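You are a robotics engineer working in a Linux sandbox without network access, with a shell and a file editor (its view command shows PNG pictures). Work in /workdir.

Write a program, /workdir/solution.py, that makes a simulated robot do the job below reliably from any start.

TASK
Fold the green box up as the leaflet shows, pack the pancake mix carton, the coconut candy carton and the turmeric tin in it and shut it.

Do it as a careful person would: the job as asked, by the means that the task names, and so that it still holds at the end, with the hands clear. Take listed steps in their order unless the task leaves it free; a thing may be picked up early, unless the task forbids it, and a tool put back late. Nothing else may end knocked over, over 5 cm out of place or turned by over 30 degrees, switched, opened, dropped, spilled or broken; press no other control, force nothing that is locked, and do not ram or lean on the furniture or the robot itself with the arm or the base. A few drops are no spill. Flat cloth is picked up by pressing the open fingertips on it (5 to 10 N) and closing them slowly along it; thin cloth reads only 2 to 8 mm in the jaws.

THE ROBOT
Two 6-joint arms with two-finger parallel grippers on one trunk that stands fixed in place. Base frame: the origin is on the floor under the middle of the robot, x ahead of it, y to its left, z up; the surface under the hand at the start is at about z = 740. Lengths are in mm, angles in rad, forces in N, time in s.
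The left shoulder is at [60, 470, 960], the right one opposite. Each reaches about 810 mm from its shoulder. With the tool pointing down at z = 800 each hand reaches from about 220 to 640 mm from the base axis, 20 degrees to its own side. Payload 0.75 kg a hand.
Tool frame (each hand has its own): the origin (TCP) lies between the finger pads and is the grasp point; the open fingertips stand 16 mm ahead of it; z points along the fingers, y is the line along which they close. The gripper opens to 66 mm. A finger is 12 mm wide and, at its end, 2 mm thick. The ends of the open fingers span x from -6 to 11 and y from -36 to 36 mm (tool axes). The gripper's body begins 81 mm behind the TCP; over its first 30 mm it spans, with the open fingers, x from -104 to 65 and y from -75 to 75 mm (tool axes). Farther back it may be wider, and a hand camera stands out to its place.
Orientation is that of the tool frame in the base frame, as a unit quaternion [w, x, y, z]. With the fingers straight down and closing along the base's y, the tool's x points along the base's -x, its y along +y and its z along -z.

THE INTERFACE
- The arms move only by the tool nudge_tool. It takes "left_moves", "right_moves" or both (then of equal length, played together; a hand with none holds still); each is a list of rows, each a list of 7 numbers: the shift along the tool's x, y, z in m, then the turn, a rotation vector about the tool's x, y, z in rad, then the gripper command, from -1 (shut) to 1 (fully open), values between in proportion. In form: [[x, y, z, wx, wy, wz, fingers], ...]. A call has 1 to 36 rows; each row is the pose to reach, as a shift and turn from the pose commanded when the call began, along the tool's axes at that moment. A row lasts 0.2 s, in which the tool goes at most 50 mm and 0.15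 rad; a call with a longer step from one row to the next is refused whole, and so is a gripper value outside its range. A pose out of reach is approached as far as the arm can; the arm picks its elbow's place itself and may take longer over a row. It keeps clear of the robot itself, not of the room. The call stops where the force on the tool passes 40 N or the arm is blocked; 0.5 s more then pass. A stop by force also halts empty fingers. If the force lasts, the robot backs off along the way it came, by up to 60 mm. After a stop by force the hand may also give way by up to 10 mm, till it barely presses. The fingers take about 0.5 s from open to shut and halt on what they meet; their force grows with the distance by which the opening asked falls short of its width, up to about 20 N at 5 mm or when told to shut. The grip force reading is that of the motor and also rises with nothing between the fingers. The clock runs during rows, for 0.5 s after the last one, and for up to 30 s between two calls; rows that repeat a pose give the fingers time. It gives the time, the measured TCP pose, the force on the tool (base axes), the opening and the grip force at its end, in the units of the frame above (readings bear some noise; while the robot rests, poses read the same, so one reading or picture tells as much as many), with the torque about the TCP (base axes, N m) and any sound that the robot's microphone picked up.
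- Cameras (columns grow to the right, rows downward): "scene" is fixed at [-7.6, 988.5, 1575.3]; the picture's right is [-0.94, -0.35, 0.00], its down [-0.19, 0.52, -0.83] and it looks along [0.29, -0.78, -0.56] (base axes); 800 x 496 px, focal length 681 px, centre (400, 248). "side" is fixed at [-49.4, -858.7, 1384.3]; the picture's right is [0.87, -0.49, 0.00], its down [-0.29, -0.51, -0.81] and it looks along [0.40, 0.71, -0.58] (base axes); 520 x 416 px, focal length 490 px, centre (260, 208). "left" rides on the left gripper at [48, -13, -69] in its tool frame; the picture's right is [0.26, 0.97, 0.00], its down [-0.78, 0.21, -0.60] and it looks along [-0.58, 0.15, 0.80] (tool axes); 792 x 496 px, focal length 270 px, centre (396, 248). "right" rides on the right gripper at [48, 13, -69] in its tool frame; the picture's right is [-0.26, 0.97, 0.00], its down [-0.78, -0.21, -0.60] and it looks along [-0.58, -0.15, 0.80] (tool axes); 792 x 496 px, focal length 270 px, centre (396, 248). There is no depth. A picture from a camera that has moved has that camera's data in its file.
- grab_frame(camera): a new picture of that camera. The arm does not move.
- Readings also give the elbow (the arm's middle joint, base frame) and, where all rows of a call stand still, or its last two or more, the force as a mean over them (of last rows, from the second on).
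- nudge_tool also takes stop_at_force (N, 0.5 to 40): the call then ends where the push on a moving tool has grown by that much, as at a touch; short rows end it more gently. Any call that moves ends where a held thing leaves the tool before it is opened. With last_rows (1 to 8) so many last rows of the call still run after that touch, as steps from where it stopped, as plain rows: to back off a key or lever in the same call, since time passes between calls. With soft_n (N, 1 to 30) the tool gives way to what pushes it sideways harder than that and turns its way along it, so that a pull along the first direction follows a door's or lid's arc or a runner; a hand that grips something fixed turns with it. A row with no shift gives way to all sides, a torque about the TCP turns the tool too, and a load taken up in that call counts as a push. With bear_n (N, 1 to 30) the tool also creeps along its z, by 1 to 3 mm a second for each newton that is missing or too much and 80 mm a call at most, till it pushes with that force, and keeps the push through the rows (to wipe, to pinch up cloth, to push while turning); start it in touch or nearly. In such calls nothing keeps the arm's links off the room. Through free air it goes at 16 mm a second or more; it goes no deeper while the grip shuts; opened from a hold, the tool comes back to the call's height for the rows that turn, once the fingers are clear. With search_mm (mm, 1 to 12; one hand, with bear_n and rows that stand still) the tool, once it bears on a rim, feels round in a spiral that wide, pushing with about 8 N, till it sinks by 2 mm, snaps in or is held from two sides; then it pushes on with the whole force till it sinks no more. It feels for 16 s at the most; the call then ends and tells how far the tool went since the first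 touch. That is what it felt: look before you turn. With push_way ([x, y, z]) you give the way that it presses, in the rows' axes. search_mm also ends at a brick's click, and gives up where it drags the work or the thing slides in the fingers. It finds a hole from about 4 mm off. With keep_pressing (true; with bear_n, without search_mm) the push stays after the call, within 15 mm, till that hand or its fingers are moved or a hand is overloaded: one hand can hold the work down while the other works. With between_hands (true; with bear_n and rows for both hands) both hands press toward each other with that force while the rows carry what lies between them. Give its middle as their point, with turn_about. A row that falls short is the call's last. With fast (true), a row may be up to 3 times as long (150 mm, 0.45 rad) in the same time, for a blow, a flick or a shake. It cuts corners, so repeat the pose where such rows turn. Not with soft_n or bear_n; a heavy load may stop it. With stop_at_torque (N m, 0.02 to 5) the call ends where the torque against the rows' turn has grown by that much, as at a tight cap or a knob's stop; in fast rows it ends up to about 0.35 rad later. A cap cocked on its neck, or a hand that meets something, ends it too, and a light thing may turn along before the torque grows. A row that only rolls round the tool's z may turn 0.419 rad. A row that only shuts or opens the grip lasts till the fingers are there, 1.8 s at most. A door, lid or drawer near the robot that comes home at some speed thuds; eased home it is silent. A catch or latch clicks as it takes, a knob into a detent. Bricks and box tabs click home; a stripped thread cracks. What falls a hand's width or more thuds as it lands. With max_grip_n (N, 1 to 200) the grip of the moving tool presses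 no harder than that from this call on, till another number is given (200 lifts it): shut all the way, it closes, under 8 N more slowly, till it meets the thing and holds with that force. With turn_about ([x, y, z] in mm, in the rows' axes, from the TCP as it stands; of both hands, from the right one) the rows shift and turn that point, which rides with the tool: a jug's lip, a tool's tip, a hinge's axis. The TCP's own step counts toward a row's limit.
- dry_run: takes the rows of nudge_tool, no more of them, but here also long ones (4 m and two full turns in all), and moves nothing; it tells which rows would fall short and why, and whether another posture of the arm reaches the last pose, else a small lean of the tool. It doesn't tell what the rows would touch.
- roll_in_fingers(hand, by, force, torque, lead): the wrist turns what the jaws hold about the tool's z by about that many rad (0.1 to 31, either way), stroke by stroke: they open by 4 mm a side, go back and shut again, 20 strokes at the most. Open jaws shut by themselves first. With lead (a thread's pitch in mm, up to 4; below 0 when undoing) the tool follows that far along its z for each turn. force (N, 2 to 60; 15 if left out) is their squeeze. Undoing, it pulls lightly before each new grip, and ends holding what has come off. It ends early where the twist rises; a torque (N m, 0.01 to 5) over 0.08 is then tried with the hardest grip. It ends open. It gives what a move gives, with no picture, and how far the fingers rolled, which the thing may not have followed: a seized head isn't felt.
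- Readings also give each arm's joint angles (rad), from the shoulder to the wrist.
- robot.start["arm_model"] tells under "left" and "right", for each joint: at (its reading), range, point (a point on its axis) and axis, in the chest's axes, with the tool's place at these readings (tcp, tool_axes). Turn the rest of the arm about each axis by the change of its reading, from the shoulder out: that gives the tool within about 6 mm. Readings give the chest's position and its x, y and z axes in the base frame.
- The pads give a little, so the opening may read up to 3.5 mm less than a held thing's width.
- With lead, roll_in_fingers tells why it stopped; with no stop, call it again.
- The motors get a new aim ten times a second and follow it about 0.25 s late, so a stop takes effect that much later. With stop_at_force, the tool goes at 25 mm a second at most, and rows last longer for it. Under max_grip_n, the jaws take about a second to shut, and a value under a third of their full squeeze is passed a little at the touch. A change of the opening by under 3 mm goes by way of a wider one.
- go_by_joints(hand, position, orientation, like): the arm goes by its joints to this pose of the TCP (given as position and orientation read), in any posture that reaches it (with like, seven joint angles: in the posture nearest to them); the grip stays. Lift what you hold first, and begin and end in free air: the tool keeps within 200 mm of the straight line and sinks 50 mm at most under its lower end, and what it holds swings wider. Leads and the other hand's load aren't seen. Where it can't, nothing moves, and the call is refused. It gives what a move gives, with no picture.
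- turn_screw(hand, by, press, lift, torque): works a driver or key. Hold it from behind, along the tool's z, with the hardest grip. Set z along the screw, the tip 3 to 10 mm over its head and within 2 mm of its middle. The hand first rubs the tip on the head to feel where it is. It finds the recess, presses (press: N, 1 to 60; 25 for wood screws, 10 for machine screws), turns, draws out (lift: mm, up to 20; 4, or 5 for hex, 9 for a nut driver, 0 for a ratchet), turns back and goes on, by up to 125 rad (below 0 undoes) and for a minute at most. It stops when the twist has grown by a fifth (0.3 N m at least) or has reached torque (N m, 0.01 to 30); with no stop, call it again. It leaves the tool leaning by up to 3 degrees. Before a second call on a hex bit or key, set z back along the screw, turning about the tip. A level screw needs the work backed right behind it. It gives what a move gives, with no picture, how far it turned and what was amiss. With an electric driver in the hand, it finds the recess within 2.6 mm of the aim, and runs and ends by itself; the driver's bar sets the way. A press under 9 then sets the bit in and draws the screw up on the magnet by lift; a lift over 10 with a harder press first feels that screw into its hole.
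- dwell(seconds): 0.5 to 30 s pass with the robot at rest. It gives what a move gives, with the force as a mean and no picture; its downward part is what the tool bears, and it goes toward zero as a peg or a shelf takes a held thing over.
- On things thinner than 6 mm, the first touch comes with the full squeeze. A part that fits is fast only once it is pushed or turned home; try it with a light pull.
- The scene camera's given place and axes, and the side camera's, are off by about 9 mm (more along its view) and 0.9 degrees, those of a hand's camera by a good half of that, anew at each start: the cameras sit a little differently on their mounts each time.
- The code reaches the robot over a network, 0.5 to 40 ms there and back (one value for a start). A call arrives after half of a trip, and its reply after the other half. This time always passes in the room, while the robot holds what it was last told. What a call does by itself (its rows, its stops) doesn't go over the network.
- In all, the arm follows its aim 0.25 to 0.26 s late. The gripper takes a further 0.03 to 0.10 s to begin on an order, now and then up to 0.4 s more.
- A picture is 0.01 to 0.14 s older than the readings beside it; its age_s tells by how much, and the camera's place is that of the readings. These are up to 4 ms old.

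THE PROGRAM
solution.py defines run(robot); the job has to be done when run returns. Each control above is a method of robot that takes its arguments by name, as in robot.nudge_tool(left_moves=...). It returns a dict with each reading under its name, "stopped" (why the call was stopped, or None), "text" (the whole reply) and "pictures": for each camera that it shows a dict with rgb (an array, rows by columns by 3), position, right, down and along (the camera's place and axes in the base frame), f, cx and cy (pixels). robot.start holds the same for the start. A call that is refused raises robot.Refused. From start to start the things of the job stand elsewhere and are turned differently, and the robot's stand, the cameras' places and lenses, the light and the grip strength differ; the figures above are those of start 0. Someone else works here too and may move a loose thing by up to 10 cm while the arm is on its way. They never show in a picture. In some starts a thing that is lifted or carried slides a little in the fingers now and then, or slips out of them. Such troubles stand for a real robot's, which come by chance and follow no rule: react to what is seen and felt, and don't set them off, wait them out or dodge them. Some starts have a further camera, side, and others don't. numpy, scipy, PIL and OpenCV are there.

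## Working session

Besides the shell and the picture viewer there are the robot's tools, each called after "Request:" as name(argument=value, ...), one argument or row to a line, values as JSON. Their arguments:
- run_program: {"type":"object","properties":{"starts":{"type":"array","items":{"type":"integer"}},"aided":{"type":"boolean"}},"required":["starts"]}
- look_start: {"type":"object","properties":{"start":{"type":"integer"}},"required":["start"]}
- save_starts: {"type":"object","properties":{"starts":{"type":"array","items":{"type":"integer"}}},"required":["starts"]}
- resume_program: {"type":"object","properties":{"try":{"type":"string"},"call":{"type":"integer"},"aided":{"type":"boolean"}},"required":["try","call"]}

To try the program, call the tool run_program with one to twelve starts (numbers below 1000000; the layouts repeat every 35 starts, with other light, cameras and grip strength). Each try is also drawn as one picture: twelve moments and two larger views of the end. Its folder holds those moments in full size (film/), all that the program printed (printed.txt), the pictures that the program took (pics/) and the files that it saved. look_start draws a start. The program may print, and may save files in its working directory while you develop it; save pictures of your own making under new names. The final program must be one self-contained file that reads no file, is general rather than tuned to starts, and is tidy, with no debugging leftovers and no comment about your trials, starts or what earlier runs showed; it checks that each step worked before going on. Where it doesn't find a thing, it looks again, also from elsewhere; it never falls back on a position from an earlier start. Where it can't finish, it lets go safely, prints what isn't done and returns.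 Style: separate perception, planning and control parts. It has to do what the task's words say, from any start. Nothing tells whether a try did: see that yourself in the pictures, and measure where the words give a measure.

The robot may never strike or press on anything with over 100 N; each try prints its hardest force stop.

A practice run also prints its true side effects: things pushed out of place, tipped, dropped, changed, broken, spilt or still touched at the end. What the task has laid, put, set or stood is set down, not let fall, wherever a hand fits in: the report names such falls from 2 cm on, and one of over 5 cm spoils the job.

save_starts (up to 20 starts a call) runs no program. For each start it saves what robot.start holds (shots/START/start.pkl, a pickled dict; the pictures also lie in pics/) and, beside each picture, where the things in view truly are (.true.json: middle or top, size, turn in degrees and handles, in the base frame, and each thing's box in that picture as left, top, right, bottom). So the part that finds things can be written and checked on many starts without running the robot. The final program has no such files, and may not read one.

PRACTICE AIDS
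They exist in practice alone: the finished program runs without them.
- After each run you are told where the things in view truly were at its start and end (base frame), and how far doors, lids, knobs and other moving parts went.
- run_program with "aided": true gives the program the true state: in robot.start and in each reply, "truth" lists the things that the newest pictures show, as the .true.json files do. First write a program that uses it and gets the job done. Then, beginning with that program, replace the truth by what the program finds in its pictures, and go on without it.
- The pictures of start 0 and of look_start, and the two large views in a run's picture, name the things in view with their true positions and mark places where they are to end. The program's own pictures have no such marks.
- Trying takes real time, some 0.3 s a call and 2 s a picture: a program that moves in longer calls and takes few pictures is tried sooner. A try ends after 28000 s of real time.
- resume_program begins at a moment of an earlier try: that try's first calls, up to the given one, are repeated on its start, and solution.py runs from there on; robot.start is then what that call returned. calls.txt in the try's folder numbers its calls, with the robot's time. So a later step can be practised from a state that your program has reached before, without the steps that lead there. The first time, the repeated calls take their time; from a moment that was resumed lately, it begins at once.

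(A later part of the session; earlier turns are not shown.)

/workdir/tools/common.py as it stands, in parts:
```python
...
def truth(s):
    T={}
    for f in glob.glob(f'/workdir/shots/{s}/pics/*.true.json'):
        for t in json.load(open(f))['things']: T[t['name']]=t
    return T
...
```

```bash
cd /workdir; cat src/e_job.py; cat dev/common_dev.py dev/e25.py
```

```text
# =====================================================================================
# CONTROL: the job
# =====================================================================================

class Job:
    def __init__(self, robot):
        self.hands = Hands(robot)
        self.arms = {h: self.hands[h].arm for h in HANDS}
        self.cameras = [name for name in robot.start["pictures"] if name not in HANDS]
        self.box = self.leaflet = self.table = self.table_edge = None
        self.places, self.packed, self.pins = {}, [], {}

    def obstacles(self, without=None):
        """Balls on the leaflet and on the goods that lie about."""
        goods = [good_balls(n, T) for n, T in self.places.items() if n != without and n not in self.packed]
        return np.vstack([np.zeros((0, 4)), *goods] + ([] if self.leaflet is None else [leaflet_balls(self.leaflet)]))

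    def look_from(self, left, right):
        poses = {"left": looking_pose(1, *left), "right": looking_pose(-1, *right)}
        self.hands.move({h: [T, T] for h, T in poses.items()}, step=45)
        return [self.hands.look(h) for h in HANDS]

    def survey(self):
        """Find everything, and calibrate both arms on the blank's outline."""
        hands = self.hands
        calibrations = [hands[h].calibration for h in HANDS]
        first = [hands.look(h) for h in HANDS]
        high = first + [view for look in HIGH_LOOKS for view in self.look_from(look, look)]
        fixed = [hands.look(camera) for camera in self.cameras]
        place = find_blank(high + fixed)
        if place is None:
            raise Failed("the green box was not found")
        low = [view for looks in zip(INNER_LOOKS, OUTER_LOOKS) for view in self.look_from(*looks)]
        hands.move({"left": [looking_pose(1, *OUTER_LOOKS[-1])]}, step=45)
        low += [view for looks in list(zip(OUTER_LOOKS, INNER_LOOKS))[::-1] for view in self.look_from(*looks)]
        box, _, _ = fit_box(high, Box(place), shift=25, reaches=(40, 30, 20, 12, 8, 5), calibrations=calibrations)
        self.box, agreeing, _ = fit_box(high + low, box, shift=25, reaches=(30, 20, 12, 8, 5, 3, 3), calibrations=calibrations)
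        fit_box(fixed, self.box, shift=0.01, reaches=(20, 12, 8, 5, 3))
        self.mounts = {camera: view.slack for camera, view in zip(self.cameras, fixed)}
        views = high + low + fixed
        self.leaflet, self.table_edge = find_leaflet(high + fixed), find_table_edge(high + fixed)
        self.table = np.maximum.reduce([overview(views, "table"), *(overview(views, good.kind) for good in GOODS.values())])
        self.places = {name: find_good(views, name)[1] for name in GOODS}
        print("survey", agreeing, np.round(self.box.place[:2, 3]), "edge", self.table_edge, "leaflet", np.round(self.leaflet[:2, 3]))  # DEBUG
        for hand in HANDS[::-1]:
            self.park(hand)

    def workplace(self, x, y, yaw, margin):
        """A place for the box near the wanted one, well on the table and clear of the leaflet."""
        place = on_table(max(x, self.table_edge + 60), y, rad(yaw))
        return place if self.leaflet is None else clear_of_leaflet(self.box, place, self.leaflet, margin)

    def make_room(self, target):
        for name in sorted(GOODS, key=lambda name: -abs(self.places[name][1, 3])):
            if in_the_way(name, self.places[name], self.box, target):
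                self.carry(name, free_spot(name, self.places[name], self.box, target, self.table, self.obstacles(name)))

    def angle(self, name):
        """How far a crease is folded, in degrees. The two creases of the wall's top count as one."""
        return np.degrees(self.box.angles[name] + (self.box.angles["inner"] if name == "top" else 0))

    def go(self, name, way):
        self.hands.go(name, way, np.vstack([self.obstacles(), standing_balls(self.box)]))

    def park(self, name):
        point = np.array([330.0, 380.0 * self.arms[name].side, 900.0])
        self.go(name, Way(pose(point, leaning(self.arms[name], point, 0)), OPEN))

    def press(self, ways, force, above=35):
        """Bring hands down on way points till each bears with about this force."""
        for h, way in ways.items():
            self.go(h, way.shifted(above * Z))
            self.pins[h] = (way, force, 0.6 * force)
        self.hands.move({h: [w.shifted(8 * Z)] for h, w in ways.items()}, step=9, free=False)
        self.hands.move({h: [w.shifted(0 * Z, -Z * share * force) for share in (0, 0.3, 0.6)] for h, w in ways.items()}, step=6, free=False)
        self.keep_pressing()
        return {h: self.pins[h][2] for h in ways}

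    def keep_pressing(self):
        """Put right the force of the hands that hold something down."""
        for _ in range(4):
            ways = {}
            for h, (way, force, push) in self.pins.items():
                missing = force - self.hands[h].force[2]
                if abs(missing) > 3.5:
                    push = max(push + np.clip(0.8 * missing, -8, 8), 0.4 * force)
                    self.pins[h], ways[h] = (way, force, push), [way.shifted(0 * Z, -Z * push)]
            if not ways:
                break
            self.hands.move(ways, free=False)

    def let_up(self, *names, height=45):
        goals = {h: self.hands[h].goal for h in names}
        self.pins = {h: pin for h, pin in self.pins.items() if h not in names}
        self.hands.move({h: [T, pose(10 * Z) @ T, pose(height * Z) @ T] for h, T in goals.items()}, step=10, free=False)

    def drag(self, place):
        """Slide the blank to a place with a hand at each end of its floor."""
        plans = plan_drag(self.arms, self.box, place, self.table_edge, self.obstacles())
        spots, plans = {h: (0, plans[h][0], CARD) for h in HANDS}, {h: plans[h][1] for h in HANDS}
        push = self.press(plans, 14)
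        hands = self.hands
        first = {h: hands[h].pose[:3, 3] for h in HANDS}
        shifts = {h: [apply(blend(self.box.place, place, share), spot) - apply(self.box.place, spot)
                      for share in np.linspace(0.125, 1, 8)] for h, spot in spots.items()}
        hands.move({h: [plans[h].shifted(s, -Z * push[h]) for s in shifts[h]] for h in HANDS}, step=8, free=False)
        lead = dict.fromkeys(HANDS, 0 * Z)
        for _ in range(3):
            short = {h: (shifts[h][-1] - hands[h].pose[:3, 3] + first[h]) * (1, 1, 0) for h in HANDS}

            if max(map(np.linalg.norm, short.values())) < 3:
                break
            lead = {h: lead[h] + short[h] for h in HANDS}
            hands.move({h: [plans[h].shifted(shifts[h][-1] + lead[h], -Z * push[h])] for h in HANDS}, step=5, free=False)
        for hand in (hands[h] for h in HANDS):
            hand.aim = hand.q
        self.let_up(*HANDS)
        self.locate()

    def touch_down(self, name, way):
        """Lower a hand toward a way point in small steps, till it rests lightly on what lies about there."""
        hands, hand = self.hands, self.hands[name]
        hands.move({name: [way.shifted(10 * Z), way.shifted(5 * Z)]}, step=4, free=False)
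        free, lowest, unmoved = hand.force[2], hand.pose[2, 3], 0
        for height in np.arange(3.8, -18, -1.2):
            hands.move({name: [way.shifted(height * Z)]}, free=False)
            unmoved = (unmoved + 1) * (hand.pose[2, 3] > lowest - 0.4)
            lowest = hand.pose[2, 3]
            eased = 1.5 * unmoved * (lowest < way.T[2, 3] + 2.5)

            if unmoved and hand.force[2] > free + 7 - eased:
                break

    def catch_edge(self, worker, stance, angle):
        """Set the outer fingertip low beside a panel's free edge and shut it softly against the edge."""
        edge = stance.edge(angle)
        if edge[1] > 16:
            self.hands.move({worker: [stance.way(stance.OUTER, *(edge + (5, -12)), SCOOP)]}, step=8)
        else:
            self.touch_down(worker, stance.way(stance.OUTER, edge[0] + 5, -CARD / 2, SCOOP))
        self.hands.set_grip(worker, [0.0] * (6 if angle < 30 else 1), 4)
        self.report("edge w%.0f" % self.hands[worker].width, worker, stance)  # DEBUG

    def nudge_edge(self, worker, stance, angle):
        """Raise a caught edge by the little that its crease's friction keeps up, and let it go."""
        hands, hand = self.hands, self.hands[worker]
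        first = stance.place(hand.pose, stance.OUTER, hand.width)[1]
        hand.restart_from(holding_way(stance, angle, first - 7))
        up = first - 4
        for _ in range(18):
            hands.move({worker: [holding_way(stance, angle, up)]}, step=1.0, free=False, slew=0.012)
            if stance.place(hand.pose, stance.OUTER, hand.width)[1] > first + 1.3:
                break
            up += 0.7 + 0.35 * np.clip(hand.force[2], 0, 6)
        self.report("nudged", worker, stance)  # DEBUG
        hands.set_grip(worker, [OPEN] * 2, 200)

    def lift_panel(self, worker, stance):
        """Carry a panel's edge up its arc by friction, till it stands steeply with the fingertip well behind it.

        The very tip holds little, so a flat panel is first nudged up and then taken lower.
        """
        hands, hand, angle = self.hands, self.hands[worker], self.angle(stance.name)
        hands.move({worker: [stance.way(stance.OUTER, *(stance.edge(angle) + (9, 9)), SCOOP)]}, max_grip_n=200)
        hands.settle(worker)
        self.catch_edge(worker, stance, angle)
        if angle < 3:
            self.nudge_edge(worker, stance, angle)
            self.catch_edge(worker, stance, angle)
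        first = stance.place(hand.pose, stance.OUTER, hand.width)[1]
        top, rise = max(62.0, angle + 5), first - stance.edge(angle)[1] - 1
        hand.restart_from(holding_way(stance, angle, first - 7))
        ways = [holding_way(stance, angle, first - low, 5) for low in (5, 5, 3, 3, 3)]
        ways += [holding_way(stance, a, stance.edge(a)[1] + rise, 5)
                 for a in angle + (top - angle) * np.linspace(0, 1, int((top - angle) / 2.3) + 2) ** 1.25]
        ways += [holding_way(stance, top + 4, stance.edge(top)[1] + min(rise, -9), 5)]
        hands.move({worker: ways}, step=4, free=False, slew=0.008, max_grip_n=5)
        self.report("raised w%.0f" % hand.width, worker, stance)  # DEBUG

    def get_behind(self, worker, stance):
        """Lift a panel till it is seen to lean on the fingertip. Gives the stance as the box then lies."""
        for _ in range(6):
            self.locate()
            rest = self.angle(stance.name)
            self.lift_panel(worker, stance.on(self.box))
            self.locate()
            stance, hand = stance.on(self.box), self.hands[worker]
            tip = stance.place(hand.pose, stance.OUTER, hand.width)
            if self.angle(stance.name) > max(52, rest + 2):
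                return stance
            self.hands.set_grip(worker, [OPEN], 200)
            self.hands.move({worker: [stance.way(stance.OUTER, out, stance.length + 12, SCOOP)
                                      for out in (tip[0] + 20, stance.length + 9)]}, step=12, free=False)
        raise Failed(f"the {stance.name} could not be lifted")

    def push_over(self, worker, stance, final, hold):
        """Fold a raised panel over to some degrees, and hold it there."""
        hands, hand, finger = self.hands, self.hands[worker], stance.OUTER
        radius = stance.length - 10

        def tip():
            return stance.place(hand.pose, finger, hand.width)

        hand.grip = hand.width
        over = min(final, 132)
        ways = over_ways(stance, np.linspace(max(self.angle(stance.name), 72) + 8, over, 6))
        hands.move({worker: ways}, step=6, free=False, max_grip_n=200)
        self.report("over", worker, stance)  # DEBUG
        aim, goal = polar(radius, over, CARD / 2), polar(radius, final, CARD / 2)
        aim += (aim - tip()).clip(-5, 5) * (1, 0)
        for _ in range(8 * (final > over)):
            miss = tip()[1] - goal[1]
            if miss < 1:
                break
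            aim += np.clip(min(0.7 * miss + 1.5, (30 - np.linalg.norm(hand.force)) / 2), 0, 10) * np.array([-0.45, -1])
            hands.move({worker: [stance.way(finger, *aim, SCOOP / 2, AJAR, (-3, -5))] * 6}, step=3, free=False)
            self.report("down", worker, stance)  # DEBUG
        hands.dwell(hold)
        self.report("held", worker, stance)  # DEBUG
        ways = [stance.way(finger, *polar(radius - 3, a, 6), SCOOP / 2, AJAR) for a in np.linspace(final - 15, 0.6 * final, 3)]
        out = polar(stance.length, 0.6 * final - 8)[0] + 10
        ways += [stance.way(finger, out, up, SCOOP / 2, AJAR) for up in (radius, stance.length + 25)]
        hands.move({worker: ways}, step=12, free=False)
        self.report("done", worker, stance)  # DEBUG

    def fold_over(self, name, final, hold):
        """Crease a panel so far over that it springs back to about upright."""
        worker, stance, pin = plan_fold(self.arms, self.box, name, final, self.obstacles())
        print("==", name, worker, stance.along, stance.lean, stance.flip, "pin", np.round(apply(inverse(stance.frame) @ pin.T, pin.at)), np.round(pin.T[:3, 2], 2))  # DEBUG
        self.park(other(worker))
        self.go(worker, stance.way(stance.OUTER, stance.length + 8, stance.length + 10, SCOOP))
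        self.press({other(worker): pin}, 22)
        self.push_over(worker, self.get_behind(worker, stance), final, hold)
        self.let_up(other(worker))
        self.locate()

    def note(self, tag):  # DEBUG
        r = self.hands.robot.grab_frame(camera="scene"); b = {t["name"]: t for t in r["truth"]}["green box"]  # DEBUG
        print(tag, b["centre"], b["yaw"], b.get("tilt"), angles(r))  # DEBUG

    def turn_ear(self, worker, name, hold, final):
        """Pinch an ear and turn it about its crease to some degrees."""
        hands, angle = self.hands, self.angle(name)
        start = ear_ways(self.box, name, *hold, [angle], 30.0)[0]
        self.go(worker, start.shifted(50 * Z))
        hands.move({worker: [start]}, step=12)
        hands.settle(worker)
        first = max(angle, EAR_GRIPPED)
        hands.move({worker: ear_ways(self.box, name, *hold, np.linspace(angle, first + 0.1, 4), 18.0)}, step=10, free=False)
        hands.set_grip(worker, [0.0] * 5, 10)
        there = ear_ways(self.box, name, *hold, np.linspace(first, final, 20))
        hands.move({worker: there}, step=25, free=False)
        hands.dwell(2.5)
        print(name, hold, "pushed", np.degrees(true_box(hands).angles[name]).round(), np.degrees(true_box(hands).angles[PANELS[name].parent]).round(), hands[worker].force, hands[worker].width, apart(hands[worker].pose, there[-1].T))  # DEBUG
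        back = ear_ways(self.box, name, *hold, [-90, *np.linspace(final, 90, 7)])[2:]
        free = Way(back[-1].T, 24.0)
        hands.move({worker: back + [free, free, free, free.shifted(50 * Z)]}, step=25, free=False, max_grip_n=200)

    def fold_ears(self, end, final):
        worker, holds, pin = plan_ears(self.arms, self.box, end, self.obstacles())
        self.park(worker)
< truncated lines 264-384 >
...(S.across(self.hands[h].force)).tolist() for h in HANDS])  # DEBUG

    def lift_lid(self, stance):
        """Raise the back wall by the flap, till it stays well up."""
        hands, flap = self.hands, self.angle("flap")
        start = lifting_ways(stance, flap, [0], 34.0)[0]
        self.go("right", start.shifted(-45 * start.T[:3, 2]))
        hands.move({"right": [start]}, step=12)
        hands.set_grip("right", [0.0] * 3, 200)
        self.lid_note("pinched w%.1f" % hands["right"].width)  # DEBUG
        hands.move({"right": lifting_ways(stance, flap, np.linspace(0, LID_LIFTED, 12))}, step=18, free=False)
        hands.dwell(3)
        self.lid_note("lifted w%.1f" % hands["right"].width)  # DEBUG
        back = lifting_ways(stance, flap, np.linspace(LID_LIFTED, 40, 5))
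        free = Way(back[-1].T, 40.0)
        hands.move({"right": back + [free, free, free.shifted(-50 * free.T[:3, 2])]}, step=18, free=False)
        self.locate()

    def shut(self):
        hands = self.hands
        lifting, pushing, pin = plan_lid(self.arms, self.box, self.obstacles())
        print("== lid", lifting.lean, lifting.flip, pushing.lean, pushing.flip, np.round(apply(inverse(self.box.place) @ pin.T, pin.at)), np.round(pin.T[:3, 2], 2))  # DEBUG
        self.park("right")
        self.press({"left": pin}, 14)
        self.lift_lid(lifting)
        self.lid_note("rest")  # DEBUG
        ways = pushing_ways(pushing.on(self.box), np.linspace(self.angle("back") + self.angle("lid") - 10, 125, 14))
        self.go("right", ways[0].shifted(-30 * ways[0].T[:3, 2]))
        for part in (ways[:5], ways[5:10], ways[10:]):
            hands.move({"right": part}, step=15, free=False)
            self.lid_note("pushed")  # DEBUG
        self.box = self.box.folded({"back": rad(90), "lid": rad(37)})
        hands.move({"left": [pose(-up * pin.T[:3, 2] + 0.4 * up * Z) @ pin.T for up in (0, 15, 70)]}, step=12, free=False)
        self.locate()
        pushing = pushing.on(self.box)
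        hands.move({"right": pushing_ways(pushing, np.linspace(125, LID_HELD, 5))}, step=10, free=False)
        self.lid_note("lower")  # DEBUG
        hands.move({"right": bracing_ways(pushing)}, step=8, free=False)
        self.lid_note("braced")  # DEBUG
        self.locate()
        stance = plan_tuck(self.arms, self.box, np.vstack([self.obstacles(), hands.balls("right")]))
        ways = tucking_ways(stance)
        self.go("left", ways[0].shifted(-25 * ways[0].T[:3, 2]))
        for way in ways:
            hands.move({"left": [way]}, step=5, free=False)
            self.lid_note("tuck")  # DEBUG
        hands.move({"left": [stance.way(stance.OUTER, *lid_point(a, 165), 15, OPEN, (0, -push))
                             for a, push in ((171, 0), (175, 3), (180, 8), (180, 12))]}, step=5, free=False)
        self.lid_note("shut")  # DEBUG
        hands.dwell(3)
        self.let_up(*HANDS)
        self.lid_note("end")  # DEBUG

import pickle, os
def frame(z, x):
    z=unit(z); x=unit(np.array(x,float)-z*(np.array(x)@z))
    return np.array([x,np.cross(z,x),z]).T
def tips(p,R,lat=0.0):
    return pose(np.asarray(p,float)-R@np.array([5.0,lat,16.0]),R)
DOWN=frame([0,0,-1],[-1,0,0])
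def truth_box(reply):
    T={t['name']:t for t in reply['truth']}; b=T['green box']
    return on_table(*b['centre'][:2],rad(b['yaw']))
def angles(reply):
    return {t['name'][10:]:t['now'] for t in reply.get('truth',[]) if 'now' in t and abs(t['now'])>.5}
def dev_calibrate(H,box):
    views=[]
    c=box.place[:3,3]
    for h,sg in (('left',1),('right',-1)):
        H.move({other(h):[pose([300,-sg*400,980],DOWN)]},step=40)
        for (dx,dy,z,tx,ty,yaw) in [(-30,120,900,0,-.3,0),(-60,60,830,.3,-.5,1.2),(-10,130,820,-.1,-.2,-1.2),(-100,20,850,.5,-.6,0),(0,170,810,.3,0,0.3),(-70,80,880,-.1,-.6,-.7),(-40,100,810,.5,-.7,.8)]:
            R=frame([tx,ty*sg,-1],[-np.cos(yaw),np.sin(yaw)*sg,0])
            T=pose([c[0]+dx,c[1]+(dy if sg>0 else -dy-130),z],R)
            if H[h].calibration.joints(T) is None: print('skip'); continue
            H.move({h:[T,T]},step=40); views.append(H.look(h))
            print(h,'err',np.round(H[h].pose[:3,3]-T[:3,3],1))
    H.move({'right':[pose([300,-400,980],DOWN)]},step=40)
    box,n,doubt=fit_box(views,box,shift=10,reaches=(30,20,12,8,5,3,3),calibrations=[H[h].calibration for h in HANDS])
    print('box',np.round(box.place[:2,3],1),np.degrees(yaw_of(box.place)),n,doubt)
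    for h in HANDS: v=H[h].calibration.values; print(h,np.round(np.degrees(v[:12]),2),np.round(v[12:15],1),np.round(np.degrees(v[15:]),2))
    return box,views
def save_state(H,box,name):
    pickle.dump((H.hand,box),open('/workdir/tmp/state_%s.pkl'%name,'wb')) if False else None
    pickle.dump(dict(hands={h:{k:v for k,v in vars(H[h]).items() if k not in('arm','calibration')}|dict(values=H[h].calibration.values) for h in HANDS},place=box.place,angles=box.angles),open('/workdir/tmp/state_%s.pkl'%name,'wb'))
def load_state(robot,name):
    s0=pickle.load(open('/workdir/shots/0/start.pkl','rb'))
    st=robot.start
    class R0: start=s0
    H=Hands(R0); H.robot=robot
    d=pickle.load(open('/workdir/tmp/state_%s.pkl'%name,'rb'))
    for h in HANDS:
        v=dict(d['hands'][h]); H[h].calibration.values=v.pop('values'); vars(H[h]).update(v)
    return H,Box(d['place'],d['angles'])

def show(H,tag,cam='scene'):
    r=H.robot.grab_frame(camera=cam)
    T={t['name']:t for t in r.get('truth',[])}
    b=T.get('green box',{})
    print(tag,b.get('centre'),b.get('yaw'),b.get('tilt'),angles(r),'| F',H['left'].force,H['right'].force)
def tip_of(H,h,box):
    return np.round(apply(inverse(box.place)@H[h].pose,[5,0,16]),1)
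def bt(box,p,z,x,lat=0.0):
    "tip pose given in box frame"
    return box.place@tips(p,frame(z,x),lat)
def stiffness(H):
    "regress joint torque on lag"
    rows=[]
    for h,told,q,F,M,way in H.log:
        a=H[h].arm; _,_,axes,T=a.links(q)
        rows.append((told-q, -(a.levers(q,T[:3,3])@F/1000+axes@M), a.weight_torques(q)))
    d,t,g=map(np.array,zip(*rows))
    K=[]
    for j in range(6):
        A=np.c_[d[:,j],g[:,j]]; c=np.linalg.lstsq(A,t[:,j],rcond=None)[0]; K.append(c[0])
        print('joint',j,np.round(c,2),'rms',np.round(np.std(t[:,j]-A@c),3),'of',np.round(np.std(t[:,j]),3))
    return np.array(K)
def _key(r): return '/workdir/tmp/st/%.2f_%.1f_%.1f.pkl'%(r['t'],r['left_position'][0],r['right_position'][1])
_send=Hands.send
def _saving_send(self,*a,**k):
    return _save(self,_send(self,*a,**k))
def _save(self,r):
    if os.environ.get('MOCK'): return r
    pickle.dump({h:{k:v for k,v in vars(self[h]).items() if k not in('arm','calibration')}|dict(values=self[h].calibration.values) for h in HANDS}|dict(reply={k:v for k,v in r.items() if k!='pictures'}),open(_key(r),'wb'))
    return r
Hands.send=_saving_send
def resume(robot,fallback='cal12'):
    H,box=load_state(robot,fallback)
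    import glob
    num=lambda f:np.array(os.path.basename(f)[:-4].split('_'),float)
    fs=[f for f in glob.glob('/workdir/tmp/st/*.pkl') if np.all(abs(num(f)-num(_key(robot.start)))<(3,4,4))]
    ds=[pickle.load(open(f,'rb')) for f in sorted(fs,key=os.path.getmtime,reverse=True)]
    far=lambda d:sum(np.abs(np.array(d['reply'][h+'_position'])-robot.start[h+'_position']).max()+.2*abs(d['reply'][h+'_grip_width']-robot.start[h+'_grip_width']) for h in HANDS)+abs(d['reply']['t']-robot.start['t'])
    if not ds: raise SystemExit('RESYNC!! '+_key(robot.start))
    d=min(ds,key=far); print('resumed at',_key(robot.start)[16:],'off %.2f'%far(d))
    for h in HANDS:
        v=dict(d[h]); H[h].calibration.values=v.pop('values'); vars(H[h]).update(v)
    H.reply=robot.start
    return H,None
TN={'near side':'right side','far side':'left side','near wing':'right lid wing','far wing':'left lid wing','flap':'lid flap','inner':'inner wall','top':'wall top','front':'front wall','back':'back wall','lid':'lid',
 'near front ear':'right front ear','far front ear':'left front ear','near back ear':'right back ear','far back ear':'left back ear'}
_known={}
GAUGE=[np.eye(4)]
def true_box(H,look=False):
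    r=H.robot.grab_frame(camera='scene') if look else H.reply
    for t in r.get('truth',[]): _known[t['name']]=t
    b=_known['green box']
    return Box(GAUGE[0]@on_table(*b['centre'][:2],rad(b['yaw'])),{n:rad(_known['green box '+t]['now']) for n,t in TN.items() if 'green box '+t in _known})
_count=[0]
def dev_keep(self,tag,views,extra=None):
    if os.environ.get('MOCK'): return
    _count[0]+=1
    pickle.dump(dict(views=[dict(rgb=cv2.imencode('.jpg',v.rgb[:,:,::-1],[1,97,cv2.IMWRITE_JPEG_SAMPLING_FACTOR,cv2.IMWRITE_JPEG_SAMPLING_FACTOR_444])[1],bgr=1,f=v.f,c=v.centre+.5,given=v.given,q=v.q,slack=v.slack,hand=None if v.calibration is None else ('left' if v.calibration.arm.side>0 else 'right'),values=None if v.calibration is None else v.calibration.values) for v in views],extra=extra),open('k%03d_%s.pkl'%(_count[0],tag),'wb'))
Job.keep=dev_keep
def dev_locate(self,*a,**k):
    if os.environ.get('MOCK'): return
    H=self.hands; views=[]
    for c in (*HANDS,'scene'):
        r=H.robot.grab_frame(camera=c); p=r['pictures'][c]
        views.append(View(p,H[c].calibration,H[c].q) if c in HANDS else View(p))
        if c=='scene': views[-1].slack=self.mounts[c]
        for t in r.get('truth',[]): _known[t['name']]=t
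    before=self.box; self.box=true_box(H)
    self.keep('loc',views,dict(place=self.box.place,angles=self.box.angles,before=(before.place,before.angles),t=H.reply['t'],widths=[H[h].width for h in HANDS]))
Job.locate=dev_locate
_survey=Job.survey
def dev_survey(self):
    _known.update({t['name']:t for t in self.hands.robot.start.get('truth',[])})
    _survey(self)
    if 'truth' in self.hands.robot.start:
        GAUGE[0]=self.box.place@inverse(true_box(self.hands).place)
    pickle.dump(dict({k:v for k,v in vars(self).items() if k not in('hands','arms','box')},gauge=GAUGE[0]),open('job.pkl','wb'))
Job.survey=dev_survey
def dev_report(self,t,h,S):
    H=self.hands; hand=H[h]; b=true_box(H); a=b.angles[S.name]; S2=S.on(b); p=S2.place(hand.pose,1,hand.width)
    sh=apply(inverse(S.frame)@S2.frame,[0,0,0])
    print(t,'tip',np.round(p,1),'r,u %.1f %.1f'%(p@(np.cos(a),np.sin(a)),p@(-np.sin(a),np.cos(a))),'F',np.round(S.across(hand.force)),'ang %.1f'%np.degrees(a),np.round(sh[:2]))
Job.report=dev_report
def job(robot,folder=None):
    H,box=resume(robot)
    J=Job.__new__(Job); J.hands=H; J.arms={h:H[h].arm for h in HANDS}
    vars(J).update(dict(leaflet=None,table_edge=200,packed=[],pins={},places={},mounts={'scene':np.zeros(6)},cameras=['scene']))
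    if folder: vars(J).update(pickle.load(open('/workdir/runs/%s/job.pkl'%folder,'rb'))); GAUGE[0]=J.gauge
    J.box=true_box(H,True); J.locate(); return J
def state(J): print('STATE t%.0f'%J.hands.reply['t'],np.round(J.box.place[:2,3]),round(np.degrees(yaw_of(J.box.place))),{''.join(w[0] for w in n.split()) if ' ' in n else n:round(np.degrees(a)) for n,a in J.box.angles.items() if abs(a)>.03})
def hw(S,a,up,inward,tilt):
    way=S.way(1,S.edge(a)[0]+4-inward,up,tilt,push=polar(-2,a)); return Way(way.T,0.0,way.push,way.at)
def catch(J,worker,S,angle,tilt,grip):
    hands,hand=J.hands,J.hands[worker]
    edge=S.edge(angle)
    if edge[1]>16:
        hands.move({worker:[S.way(1,*(edge+(4,-12)),tilt)]},step=8); hands.set_grip(worker,[0.0]*6,grip); return
    way=S.way(1,edge[0]+4,-CARD/2,tilt)
    J.touch_down(worker,way)
    give=S.across(hand.give(way.at,S.frame[:3,0]*(grip+4)))
    sink=max((4+give[0])*np.sin(rad(-tilt))+give[1],0)+1
    T=hand.goal
    hands.move({worker:[Way(pose(-Z*sink*k)@T,g) for k,g in ((0.3,OPEN),(0.55,56),(0.8,46),(1,34),(1,0),(1,0),(1,0))]},step=50,free=False,max_grip_n=grip)
def attempt(J,worker,S,nudge,tilt,grip,extra,rows):
    hands,hand=J.hands,J.hands[worker]
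    def st():
        b=true_box(hands); a=b.angles[S.name]; p=S.on(b).place(hand.pose,1,hand.width)
        return '[%.1f r%.0f u%.1f w%.0f F%.0f,%.0f]'%(np.degrees(a),p@(np.cos(a),np.sin(a)),p@(-np.sin(a),np.cos(a)),hand.width,*S.across(hand.force))
    angle=J.angle(S.name); out='n%d t%d g%d e%d r%d a%.1f'%(nudge,tilt,grip,extra,rows,angle)
    hands.move({worker:[S.way(1,*(S.edge(angle)+(9,9)),tilt)]},max_grip_n=200); hands.settle(worker)
    if nudge and angle<1.0:
        catch(J,worker,S,angle,SCOOP,4); J.nudge_edge(worker,S,angle); out+=' kept%.1f'%np.degrees(true_box(hands).angles[S.name])
    catch(J,worker,S,angle,tilt,grip); out+=st()
    first=S.place(hand.pose,1,hand.width)[1]-np.sin(rad(-tilt))*(OPEN-hand.width)/2
    top,rise=max(62.0,angle+5),first-S.edge(angle)[1]
    hand.restart_from(hw(S,angle,first-7,0,tilt))
    ways=[hw(S,angle,first-low,extra,tilt) for low in (5,4,3)]
    ways+=[hw(S,a,S.edge(a)[1]+rise,extra,tilt) for a in angle+(top-angle)*np.linspace(0,1,rows+1)[1:]**1.2]
    ways+=[hw(S,top+4,S.edge(top)[1]+min(rise,-9),extra,tilt)]
    hands.move({worker:ways},step=20,free=False,slew=0.010,max_grip_n=grip)
    print(out+st(),'pin',np.round(hands[other(worker)].force).astype(int))
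VARIANTS=[(0,-8,8,4,7),(1,-11,7,3,7),(1,-11,6,3,24)]
def get_behind(self,worker,stance):
    for k in range(7):
        self.keep_pressing()
        self.box=true_box(self.hands)
        rest=self.angle(stance.name)
        attempt(self,worker,stance.on(self.box),*VARIANTS[(k//2+self.variant)%3 if rest<2.5 else 1])
        self.locate()
        stance,hand=stance.on(self.box),self.hands[worker]
        tip=stance.place(hand.pose,stance.OUTER,hand.width)
        if self.angle(stance.name)>max(52,rest+2) or os.environ.get('MOCK'): return stance
        self.hands.set_grip(worker,[OPEN],200)
        self.hands.move({worker:[stance.way(stance.OUTER,out,stance.length+12,SCOOP) for out in (tip[0]+20,stance.length+9)]},step=12,free=False)
    raise Failed(f"the {stance.name} could not be lifted")
Job.get_behind=get_behind
def run(robot):
    J=Job(robot); H=J.hands
    if os.environ.get('MOCK'):
        J.box=truth_box(robot.start); J.box=Box(J.box); J.table_edge=230; J.leaflet=on_table(640,0,0); J.table=np.ones(GRID.shape[:2]); _known.update({t['name']:t for t in robot.start['truth']})
        J.places={n:on_table(*_known[n]['centre'][:2],rad(_known[n]['yaw'])) for n in GOODS}; Job.spot_good=lambda s,w,n:s.places[n]
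    else: J.survey()
    J.variant=int(os.getcwd().split('start')[-1])%3 if 'start' in os.getcwd() else 0
    rep=Job.report
    Job.report=lambda s,t,*a:rep(s,t,*a) if t in('held',) else None
    target=J.workplace(390,15,172,12)
    J.make_room(target)
    for name,margin in (('far side',14),('near side',8)):
        target=J.workplace(390,15,172,margin)
        for _ in range(2):
            d,a=apart(J.box.place,target)
            if d>9 or a>rad(3):
                J.drag(target)
                if os.environ.get('MOCK'): J.box.place=target
        state(J)
        try: J.fold_over(name,158,5)
        except Failed as e: print('FAIL',e); J.hands.set_grip('left',[40],200); J.hands.set_grip('right',[40],200); J.let_up(*HANDS); J.locate()
    state(J)
```

```bash
cd /workdir
grep -n "def " tmp/src_056/e_job.py; sed -n '/def raise_end/,/def push_over/p' tmp/src_056/e_job.py; sed -n '/def precrease/,/^$/p' tmp/src_056/e_job.py; sed -n 260,388p src/e_job.py
```

```text
8:    def __init__(self, robot):
15:    def angle(self, name):
19:    def go(self, name, way):
22:    def park(self, name):
26:    def press(self, ways, force, above=35):
45:    def let_up(self, *names, height=45):
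49:    def drag(self, place):
75:    def touch_down(self, name, way):
89:    def catch_edge(self, worker, stance, angle):
99:    def nudge_edge(self, worker, stance, angle):
113:    def lift_panel(self, worker, stance):
135:    def get_behind(self, worker, stance):
151:    def raise_end(self, stance):
169:    def wedge_end(self, stance, angle):
188:    def precrease(self, name):
206:    def push_over(self, worker, stance, final, hold):
211:        def tip():
233:    def fold_over(self, name, final, hold):
260:    def note(self, tag):  # DEBUG
264:    def turn_ear(self, worker, name, hold, final):
282:    def fold_ears(self, end, final):
292:    def curl_inner_wall(self, stance):
303:    def fold_front(self):
325:    def snap_tabs(self, stance):
329:        def pinch(up, width):
342:    def seat_tabs(self):
348:    def pack(self, name):
373:    def tow(self, place):
385:    def lid_note(self, tag):  # DEBUG
390:    def lift_lid(self, stance):
406:    def shut(self):
    def raise_end(self, stance):
        """Lift the far end of the blank by friction on its edge, so that it comes to rest a little off the table."""
        hands, hand = self.hands, self.hands["right"]
        hands.move({"right": [stance.way(stance.OUTER, stance.length + 14, 9, SCOOP)]}, max_grip_n=200)
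        hands.settle("right")
        self.touch_down("right", stance.way(stance.OUTER, stance.length + 14, -CARD / 2, SCOOP))
        hands.set_grip("right", [0.0] * 6, 4)
        self.report("edge w%.0f" % hand.width, "right", stance)  # DEBUG
        first = stance.place(hand.pose, stance.OUTER, hand.width)[1]
        hand.restart_from(holding_way(stance, 0, first - 7, -9))
        ways = [holding_way(stance, 0, first - low, -7) for low in (5, 3, 3)]
        ways += [edge_way(stance, a, first, hand.width) for a in (0.2, 0.6, 1.2, 2, 3.5, 5.5, 8, 11, 14, 17, 20, 21, 21, 21, 21)]
        hands.move({"right": ways}, step=13, free=False, slew=0.008, max_grip_n=5)
        self.report("raised w%.0f" % hand.width, "right", stance)  # DEBUG
        hands.move({"right": [edge_way(stance, a, first, hand.width) for a in (21, 21, 17, 12, 8)]}, step=13, free=False, max_grip_n=5)
        self.report("lowered w%.0f" % hand.width, "right", stance)  # DEBUG
        hands.set_grip("right", [OPEN] * 2, 200)

    def wedge_end(self, stance, angle):
        """Slide the shut fingers under the far end of the blank and fold it up well beyond where it is to rest."""
        hands, hand = self.hands, self.hands["right"]
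        beside = stance.way(stance.INNER, stance.length + 12, UNDER, stance.scoop, 0.0)
        hands.move({"right": [stance.way(stance.INNER, stance.length + 42, 30, stance.scoop, OPEN), beside.shifted(14 * Z)]},
                   step=12, free=False)
        low = UNDER
        if stance.edge(angle)[1] < UNDER + 9:
            self.touch_down("right", stance.way(stance.INNER, stance.length + 12, -CARD / 2, stance.scoop, 0.0))
            low = stance.place(hand.pose, stance.INNER, 0.0)[1] + 0.5
        hands.move({"right": [stance.way(stance.INNER, stance.length + out, low, stance.scoop, 0.0) for out in (12, -20)]},
                   step=6, free=False)
        self.report("under", "right", stance)  # DEBUG
        hands.move({"right": [wedge_way(stance, a, 1.5) for a in np.linspace(max(angle, 6), LID_SET, 9)]}, step=14, free=False)
        hands.dwell(2)
        self.report("up", "right", stance)  # DEBUG
        ways = [wedge_way(stance, a) for a in np.linspace(LID_SET, 14, 6)]
        hands.move({"right": ways + [ways[-1].shifted(stance.frame[:3, :3] @ (42, 0, 0))]}, step=14, free=False)

    def precrease(self, name):
        """Fold the lid up a little way, so that it stays off the table."""
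        stance, swept = plan_precrease(self.arms, self.box, name, self.fixed)
        avoid = [(swept, 16, 0), (standing_balls(self.box), 5, 0), (self.fixed, 15, 0)]
        if self.packed:
            pin = plan_carton_pin(self.arms, self.box, avoid)
        else:
            pin = plan_pin(self.arms["left"], self.box, [(0, 132)], avoid)
        self.park("left")
        self.go("right", stance.way(stance.OUTER, stance.length + 14, 30, SCOOP))
        self.press({"left": pin}, 20)
        self.raise_end(stance)
        self.locate()
        state(self)  # DEBUG
        self.wedge_end(Stance(self.box, name, stance.along, stance.lean, stance.flip, -28), self.angle(name))
        self.let_up("left")
        self.locate()

    def push_over(self, worker, stance, final, hold):
    def precrease(self, name):
        """Fold the lid up a little way, so that it stays off the table."""
        stance, swept = plan_precrease(self.arms, self.box, name, self.fixed)
        avoid = [(swept, 16, 0), (standing_balls(self.box), 5, 0), (self.fixed, 15, 0)]
        if self.packed:
            pin = plan_carton_pin(self.arms, self.box, avoid)
        else:
            pin = plan_pin(self.arms["left"], self.box, [(0, 132)], avoid)
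        self.park("left")
        self.go("right", stance.way(stance.OUTER, stance.length + 14, 30, SCOOP))
        self.press({"left": pin}, 20)
        self.raise_end(stance)
        self.locate()
        state(self)  # DEBUG
        self.wedge_end(Stance(self.box, name, stance.along, stance.lean, stance.flip, -28), self.angle(name))
        self.let_up("left")
        self.locate()


    def fold_ears(self, end, final):
        worker, holds, pin = plan_ears(self.arms, self.box, end, self.obstacles())
        self.park(worker)
        self.press({other(worker): pin}, 15)
        for name, hold in holds.items():
            self.locate()
            self.turn_ear(worker, name, hold, final)
        self.let_up(other(worker))
        self.locate()

    def curl_inner_wall(self, stance):
        """Crease the inner wall till its edge stands well off the table."""
        inner = Stance(self.box, "top", 0, stance.lean, stance.flip)
        self.go("left", inner.way(inner.OUTER, inner.length + 8, inner.length + 10, SCOOP))
        inner = self.get_behind("left", inner)
        self.hands["left"].grip = self.hands["left"].width
        ways = [inner.way(inner.OUTER, out, 45, SCOOP, 40.0, (-4, 0)) for out in (16, 6, 35, 64)]
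        self.hands.move({"left": ways[:2]}, step=6, free=False, max_grip_n=200)
        self.report("curled", "left", inner)  # DEBUG
        self.hands.move({"left": [way.shifted(0 * Z) for way in ways[2:]] + [ways[-1].shifted(25 * Z)]}, step=10, free=False)

    def fold_front(self):
        hands = self.hands
        stance, pin = plan_front(self.arms, self.box, self.obstacles())
        print("== front", stance.lean, stance.flip, "pin", np.round(apply(inverse(self.box.place) @ pin.T, pin.at)), np.round(pin.T[:3, 2], 2))  # DEBUG
        self.park("left")
        self.press({"right": pin}, 22)
        self.curl_inner_wall(stance)
        self.locate()
        state(self)  # DEBUG
        stance = stance.on(self.box)
        ways = rolling_ways(stance, self.angle("front"), self.angle("top"))
        self.go("left", ways[0].shifted(30 * Z + 15 * stance.frame[:3, 0]))
        hands.move({"left": ways[:1]}, step=10)
        for way in ways[1:]:
            hands.move({"left": [way]}, step=6, free=False)
            b = true_box(hands, True); print("inner", np.round(stance.on(b).place(hands["left"].pose, -1, hands["left"].width)), "w%.0f" % hands["left"].width, "F", np.round(stance.across(hands["left"].force)), [round(np.degrees(b.angles[n])) for n in ("front", "top", "inner", "near side", "far side", "near front ear", "far front ear")], np.round(b.place[:2, 3]))  # DEBUG
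        self.snap_tabs(stance)
        self.let_up("left")
        self.seat_tabs()
        self.let_up("right")
        self.locate()

    def snap_tabs(self, stance):
        """Pinch the double wall low down and ease it upward, till the tabs ride over the floor into their slots."""
        hands = self.hands

        def pinch(up, width):
            return Way(stance.way(stance.MIDDLE, -7 - width / 14, up, 0, 0).T, width)

        for _ in range(2):
            hands.move({"left": [pinch(25, 26), pinch(8, 28)] + [pinch(8, 0)] * 5}, step=3, free=False)
            for up in (13, 17):
                hands.move({"left": [pinch(up, 0)] * 3}, step=3, free=False)
                print("snap", hands["left"].width)  # DEBUG
                if hands["left"].width < 11:
                    hands.set_grip("left", [14, 20, 30], 200)
                    return
        raise Failed("the tabs did not go into their slots")

    def seat_tabs(self):
        self.press({"left": wall_hold(self.box, 0, 0.0, True)}, 27)
        self.hands.dwell(2)
        print("seated", np.degrees([true_box(self.hands).angles[n] for n in ("front", "top", "inner")]).round())  # DEBUG
        self.let_up("left")

    def spot_good(self, worker, name):
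        """Find a good anew with one hand's camera."""
        view = self.hands.look(worker)
        _, guess = find_good([view], name, self.places[name])
        place, sharpness = fit_good([view], name, guess)
        print("  spot", name[:7], np.round(place[:2, 3] - self.places[name][:2, 3]), round(sharpness, 2))  # DEBUG
        self.keep("spot", [view], (name, self.places[name]))  # DEBUG
        if abs(wrap(yaw_of(place) - yaw_of(self.places[name]))) > np.pi / 2:
            place = place @ pose(rotation=turn(Z * np.pi))
        if GOODS[name].round:
            place[:3, :3] = self.places[name][:3, :3]
        self.places[name] = place
        return place

    def carry(self, name, berth):
        """Pick a good up and set it down on a berth."""
        hands = self.hands
        worker, hold, berth = plan_carry(self.arms, name, self.places[name], berth, self.obstacles(name), standing_balls(self.box))
        hand, width = hands[worker], GOODS[name].size[1]
        self.park(other(worker))
        self.go(worker, Way(pose(65 * Z) @ self.places[name] @ hold, OPEN))
        place = self.spot_good(worker, name)
        hands.move({worker: [pose(up * Z) @ place @ hold for up in (50, 28)]})
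        hands.settle(worker)
        hands.move({worker: [place @ hold]}, step=8)
        hands.set_grip(worker, [0.0] * 3, 200)
        print(name[:7], worker, "width", hand.width, np.round(berth[:2, 3]))  # DEBUG
        ways = [pose(Z * up) @ T @ hold for T, up in ((place, 70), (berth, 70))]
        hands.move({worker: ways}, step=20, free=False)
        hands.settle(worker)
        hands.move({worker: [pose(12 * Z) @ berth @ hold]}, step=10, free=False)
        hands.settle(worker)
        hands.move({worker: [pose(-1 * Z) @ berth @ hold]}, step=4, free=False)
        hands.set_grip(worker, [width + 7] * 3, 200)
        self.let_up(worker)
        self.places[name] = berth

    def pack(self, name):
        self.carry(name, self.box.place @ GOODS[name].berth)
        self.packed.append(name)
        self.locate()

    def tow(self, place):
        """Pull the box to a place by its front wall."""
        hands = self.hands
        self.go("left", wall_hold(self.box, -25, 34.0))
        hands.move({"left": [wall_hold(self.box, 20, 34.0)]}, step=12)
        hands.set_grip("left", [0.0] * 3, 200)
        there = Box(place, self.box.angles)
        hands.move({"left": [wall_hold(there, 19, 0.0)]}, step=12, free=False)
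        hands.set_grip("left", [34.0] * 2, 200)
        self.let_up("left")
        self.locate()

    def lid_note(self, tag):  # DEBUG
        b = true_box(self.hands, True); S = Stance(b, "back", 0, 0, 1)  # DEBUG
        tips = {h: [np.round(apply(inverse(S.frame) @ self.hands[h].pose, (4, s * self.hands[h].width / 2, 16))[[0, 2]]).tolist() for s in (1, -1)] for h in HANDS}  # DEBUG
        print(tag, [round(np.degrees(b.angles[n])) for n in ("back", "lid", "flap", "near wing", "far wing")], np.round(b.place[:2, 3]), round(np.degrees(yaw_of(b.place))), tips, [np.round(S.across(self.hands[h].force)).tolist() for h in HANDS])  # DEBUG

    def lift_lid(self, stance):
        """Raise the back wall by the flap, till it stays well up."""
        hands, flap = self.hands, self.angle("flap")
```

```bash
cd /workdir; cat runs/056_start12/printed.txt | head -50; ls runs | tail -12; cat tools/build.sh; cat tools/mock.py
```

```text
resumed at 78.40_382.5_-40.2.pkl off 0.40
STATE [407.  72.] -174 {}
  plan lifting the lid 0.0
  plan holding the box 1.5
press {'left': (array([-3.5,  7.5, 18.2]), 12.0)}
  down 3.8 2.5 0.9;  down 2.6 1.1 0.4;  down 1.4 0.8 0.5;  down 0.2 -0.0 6.1;  down -1.0 -0.0 9.6;edge w25 tip [228.6  -1.6] r,u 228.6 -2.3 F [7. 6.] ang 0.2 [0. 4.]
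raised w25 tip [214.6  78.8] r,u 228.6 0.7 F [ 8. -1.] ang 20.0 [-0.  3.]
lowered w26 tip [226.3  30.7] r,u 228.3 0.5 F [9. 1.] ang 7.6 [-0.  3.]
STATE [407.  72.] -173 {'lid': 4}
  down 3.8 3.4 1.0;  down 2.6 3.0 0.6;  down 1.4 1.5 0.2;  down 0.2 0.7 0.4;  down -1.0 0.2 2.0;  down -2.2 0.3 4.8;  down -3.4 0.1 7.8;under tip [229.2  -1.2] r,u 228.7 -15.2 F [21. 16.] ang 3.5 [-1.  2.]
up tip [153.  158.1] r,u 219.8 -9.4 F [ 1. -2.] ang 48.4 [-1.  2.]
STATE [406.  73.] -172 {'lid': 16}
  plan the far side 7.2
== far side left 0 -20 -1 7 pin [-90.  -0.   1.] [ 0.09  0.64 -0.77]
  plan holding the box 0.1
press {'right': (array([-0.2, -0.8, 10.1]), 4.0)}
rocked [406.0, 73.0, 747.0] -172.0 1 {'lid': 4.3, 'back wall': -3.6}
under [406.0, 73.0, 743.0] -172.0 1 {'lid': 2.9, 'back wall': -3.5}
let go [406.0, 73.0, 743.0] -172.0 0 {'lid': 6.3, 'back wall': -2.4}
press {'right': (array([-2.1, -5.3, 19.7]), 12.0)}
pinned tip [43.6  7.4] r,u 43.6 7.4 F [ 3. -2.] ang 0.0 [0. 1.]
over tip [40.1 15.2] r,u 40.1 15.2 F [ 3. -3.] ang 0.0 [0. 1.]
over tip [24.2 29.6] r,u 24.2 29.6 F [ 4. -1.] ang 0.0 [0. 1.]
over tip [-3.4 39.2] r,u -3.4 39.2 F [ 1. -1.] ang 0.0 [0. 1.]
over tip [-36.   26.4] r,u -36.0 26.4 F [-3.  0.] ang 0.0 [0. 1.]
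down tip [-33.3  15.9] r,u -33.3 15.9 F [-3.  1.] ang 0.0 [0. 1.]
held tip [-32.5  15.7] r,u -32.5 15.7 F [-2.  1.] ang 0.0 [0. 1.]
done tip [21.1 83.5] r,u 21.1 83.5 F [-0. -2.] ang 0.0 [0. 1.]
STATE [406.  74.] -172 {'lid': 7}
  plan the near side 6.1
== near side right 40 -20 -1 -4 pin [-90.   0.   1.] [-0.13 -0.63 -0.77]
  plan holding the box 6.3
press {'left': (array([-1.3,  1.1,  6.2]), 4.8)}
rocked [406.0, 74.0, 743.0] -172.0 1 {'lid': 2.4, 'back wall': -3.0}
stopped: a pose was out of reach [array([-1. ,  1.4,  7.1]), array([0.2, 1.1, 1.5])]
Traceback (most recent call last):
  File "solution.py", line 1706, in run
    J.fold_over(n,a,5); state(J)
    ~~~~~~~~~~~^^^^^^^
  File "solution.py", line 1396, in fold_over
    hands.move({worker: beside[1:]}, step=15)
    ~~~~~~~~~~^^^^^^^^^^^^^^^^^^^^^^^^^^^^^^^
  File "solution.py", line 1036, in move
    return self.play(rows, free, **options)
           ~~~~~~~~~^^^^^^^^^^^^^^^^^^^^^^^
  File "solution.py", line 1076, in play
058_start12
059_start2
059_start25
059_start30
059_start5
059_start9
060_start11
060_start13
060_start25
060_start30
060_start5
060_start9
#!/bin/bash
# build.sh [extra files]: concatenates src into solution.py
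cd /workdir; cat src/[a-z]_*.py "$@" > solution.py
"""mock.py [run_dir call]: runs solution.py on an ideal robot to catch errors"""
import sys,os,pickle,glob,json,io,contextlib; os.environ['MOCK']='1'
sys.path.insert(0,'/workdir'); sys.path.insert(0,'/workdir/tools')
import numpy as np, solution as S, common
s0=common.start(0)
class Robot:
    class Refused(Exception): pass
    def __init__(s,start):
        s.start=start; s.arm={h:S.Arm(h,s0) for h in S.HANDS}; s.r=dict(start); s.t=0; s.calls=0
        s.q={h:np.array(start[h+'_joint angles'])[S.Arm.JOINTS] for h in S.HANDS}
    def nudge_tool(s,**k):
        s.calls+=1
        for h in S.HANDS:
            rows=k.get(h+'_moves')
            if not rows: continue
            T0=s.arm[h].tool(s.q[h]); n=len(rows)
            for r in rows:
                q=s.arm[h].joints(T0@S.pose(np.array(r[:3])*1000,S.turn(r[3:6])),s.q[h])
                if q is None: print('MOCK unreachable',h); continue
                s.q[h]=q
            s.r[h+'_joint angles']=list(np.insert(s.q[h],2,0)); s.r[h+'_position']=list(s.arm[h].tool(s.q[h])[:3,3]); s.r[h+'_grip_width']=(rows[-1][6]+1)*33
        s.t+=n*.2+.5
        return dict(s.r,stopped=None,text='')
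    def grab_frame(s,camera): s.calls+=1; return dict(pictures={camera:s0['pictures'][camera]},truth=s.r.get('truth',[]))
    def go_by_joints(s,**k): return dict(s.r,stopped=None,text='')
    def dwell(s,seconds): return dict(s.r,stopped=None,text='')
if len(sys.argv)>2:
    t=[l.split()[1] for l in open(sys.argv[1]+'/calls.txt') if l.split()[0]==sys.argv[2]][0]
    fs=[f for f in glob.glob('/workdir/tmp/st/*.pkl') if abs(float(os.path.basename(f).split('_')[0])-float(t))<.06]
    start=pickle.load(open(max(fs,key=os.path.getmtime),'rb'))['reply']
else:
    start=dict(s0,truth=list(common.truth(0).values()))
R=Robot(start); out=io.StringIO()
try:
    with contextlib.redirect_stdout(out): S.run(R)
finally:
    L=out.getvalue().split('\n'); print('\n'.join([l for l in L[:-4] if 'MOCK' in l][:8]+L[-int(os.environ.get("N",4)):])); print('mock time',round(R.t),'calls',R.calls)
```

```bash
cd /workdir; grep -n "STATE\|spot\|width\|survey" runs/060_start25/printed.txt | head; grep -n "STATE\|spot\|width\|survey" runs/060_start5/printed.txt | head; awk '$2>100 && $2<122' runs/060_start25/calls.txt | cut -c1-60 | head -40; python3 - <<'EOF'
import sys; sys.path.insert(0,'tools')
import common
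for s in (25,5):
    t=common.truth(s)
    for n,v in t.items():
        if 'now' not in v: print(s,n,{k:v[k] for k in v if k in('centre','yaw','size','mass')})
EOF
```

```text
1:survey 2741 [370. -60.] edge 180.0 leaflet [608. -44.]
3:  spot turmeri [-4. -1.] 0.73
4:turmeri left width 51.8 [320. 400.]
6:  spot coconut [0. 0.] 0.99
7:coconut left width 44.0 [460. 420.]
10:STATE t115 [395.  13.] 170 {}
18:STATE t236 [392.  16.] 170 {'fs': 92, 'ffe': -32, 'fbe': -27}
23:STATE t328 [396.  17.] 170 {'ns': 94, 'nfe': -41, 'nbe': -41, 'fs': 92, 'ffe': -31, 'fbe': -27}
1:survey 2470 [354.  50.] edge 188.0 leaflet [544. -20.]
3:  spot pancake [ 2. 12.] 0.69
4:pancake right width 54.4 [ 420. -440.]
7:STATE t92 [379.  18.] 173 {}
15:STATE t213 [384.  15.] 170 {'fs': 91, 'ffe': -29, 'fbe': -26}
21:STATE t367 [389.  13.] 170 {'ns': 94, 'nfe': -40, 'nbe': -40, 'fs': 91, 'ffe': -29, 'fbe': -26}
76 102.5 s nudge_tool
77 104.6 s nudge_tool
78 106.0 s nudge_tool
79 107.3 s nudge_tool
80 111.0 s nudge_tool
81 112.0 s nudge_tool
82 112.8 s nudge_tool
83 114.8 s nudge_tool
84 114.8 s grab_frame
85 114.9 s grab_frame
86 114.9 s grab_frame
87 118.8 s nudge_tool
25 green box {'centre': [373.0, -59.0, 741.0], 'size': [183.0, 193.0, 3.0], 'yaw': 165.0}
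25 pancake mix carton {'centre': [463.0, -484.0, 752.0], 'size': [130.0, 55.0, 24.0], 'yaw': -158.0}
25 green box inside {'size': [156.0, 156.0], 'yaw': 165.0}
25 coconut candy carton {'centre': [448.0, 234.0, 750.0], 'size': [100.0, 45.0, 20.0], 'yaw': 4.0}
25 turmeric tin {'centre': [314.0, 267.0, 751.0], 'size': [54.0, 54.0, 22.0], 'yaw': -145.0}
5 green box {'centre': [364.0, 50.0, 741.0], 'size': [183.0, 193.0, 3.0], 'yaw': 176.0}
5 pancake mix carton {'centre': [433.0, -427.0, 752.0], 'size': [130.0, 55.0, 24.0], 'yaw': -94.0}
5 green box inside {'size': [156.0, 156.0], 'yaw': 176.0}
5 coconut candy carton {'centre': [317.0, 367.0, 750.0], 'size': [100.0, 45.0, 20.0], 'yaw': 100.0}
5 turmeric tin {'centre': [559.0, 310.0, 751.0], 'size': [54.0, 54.0, 22.0], 'yaw': 131.0}
```

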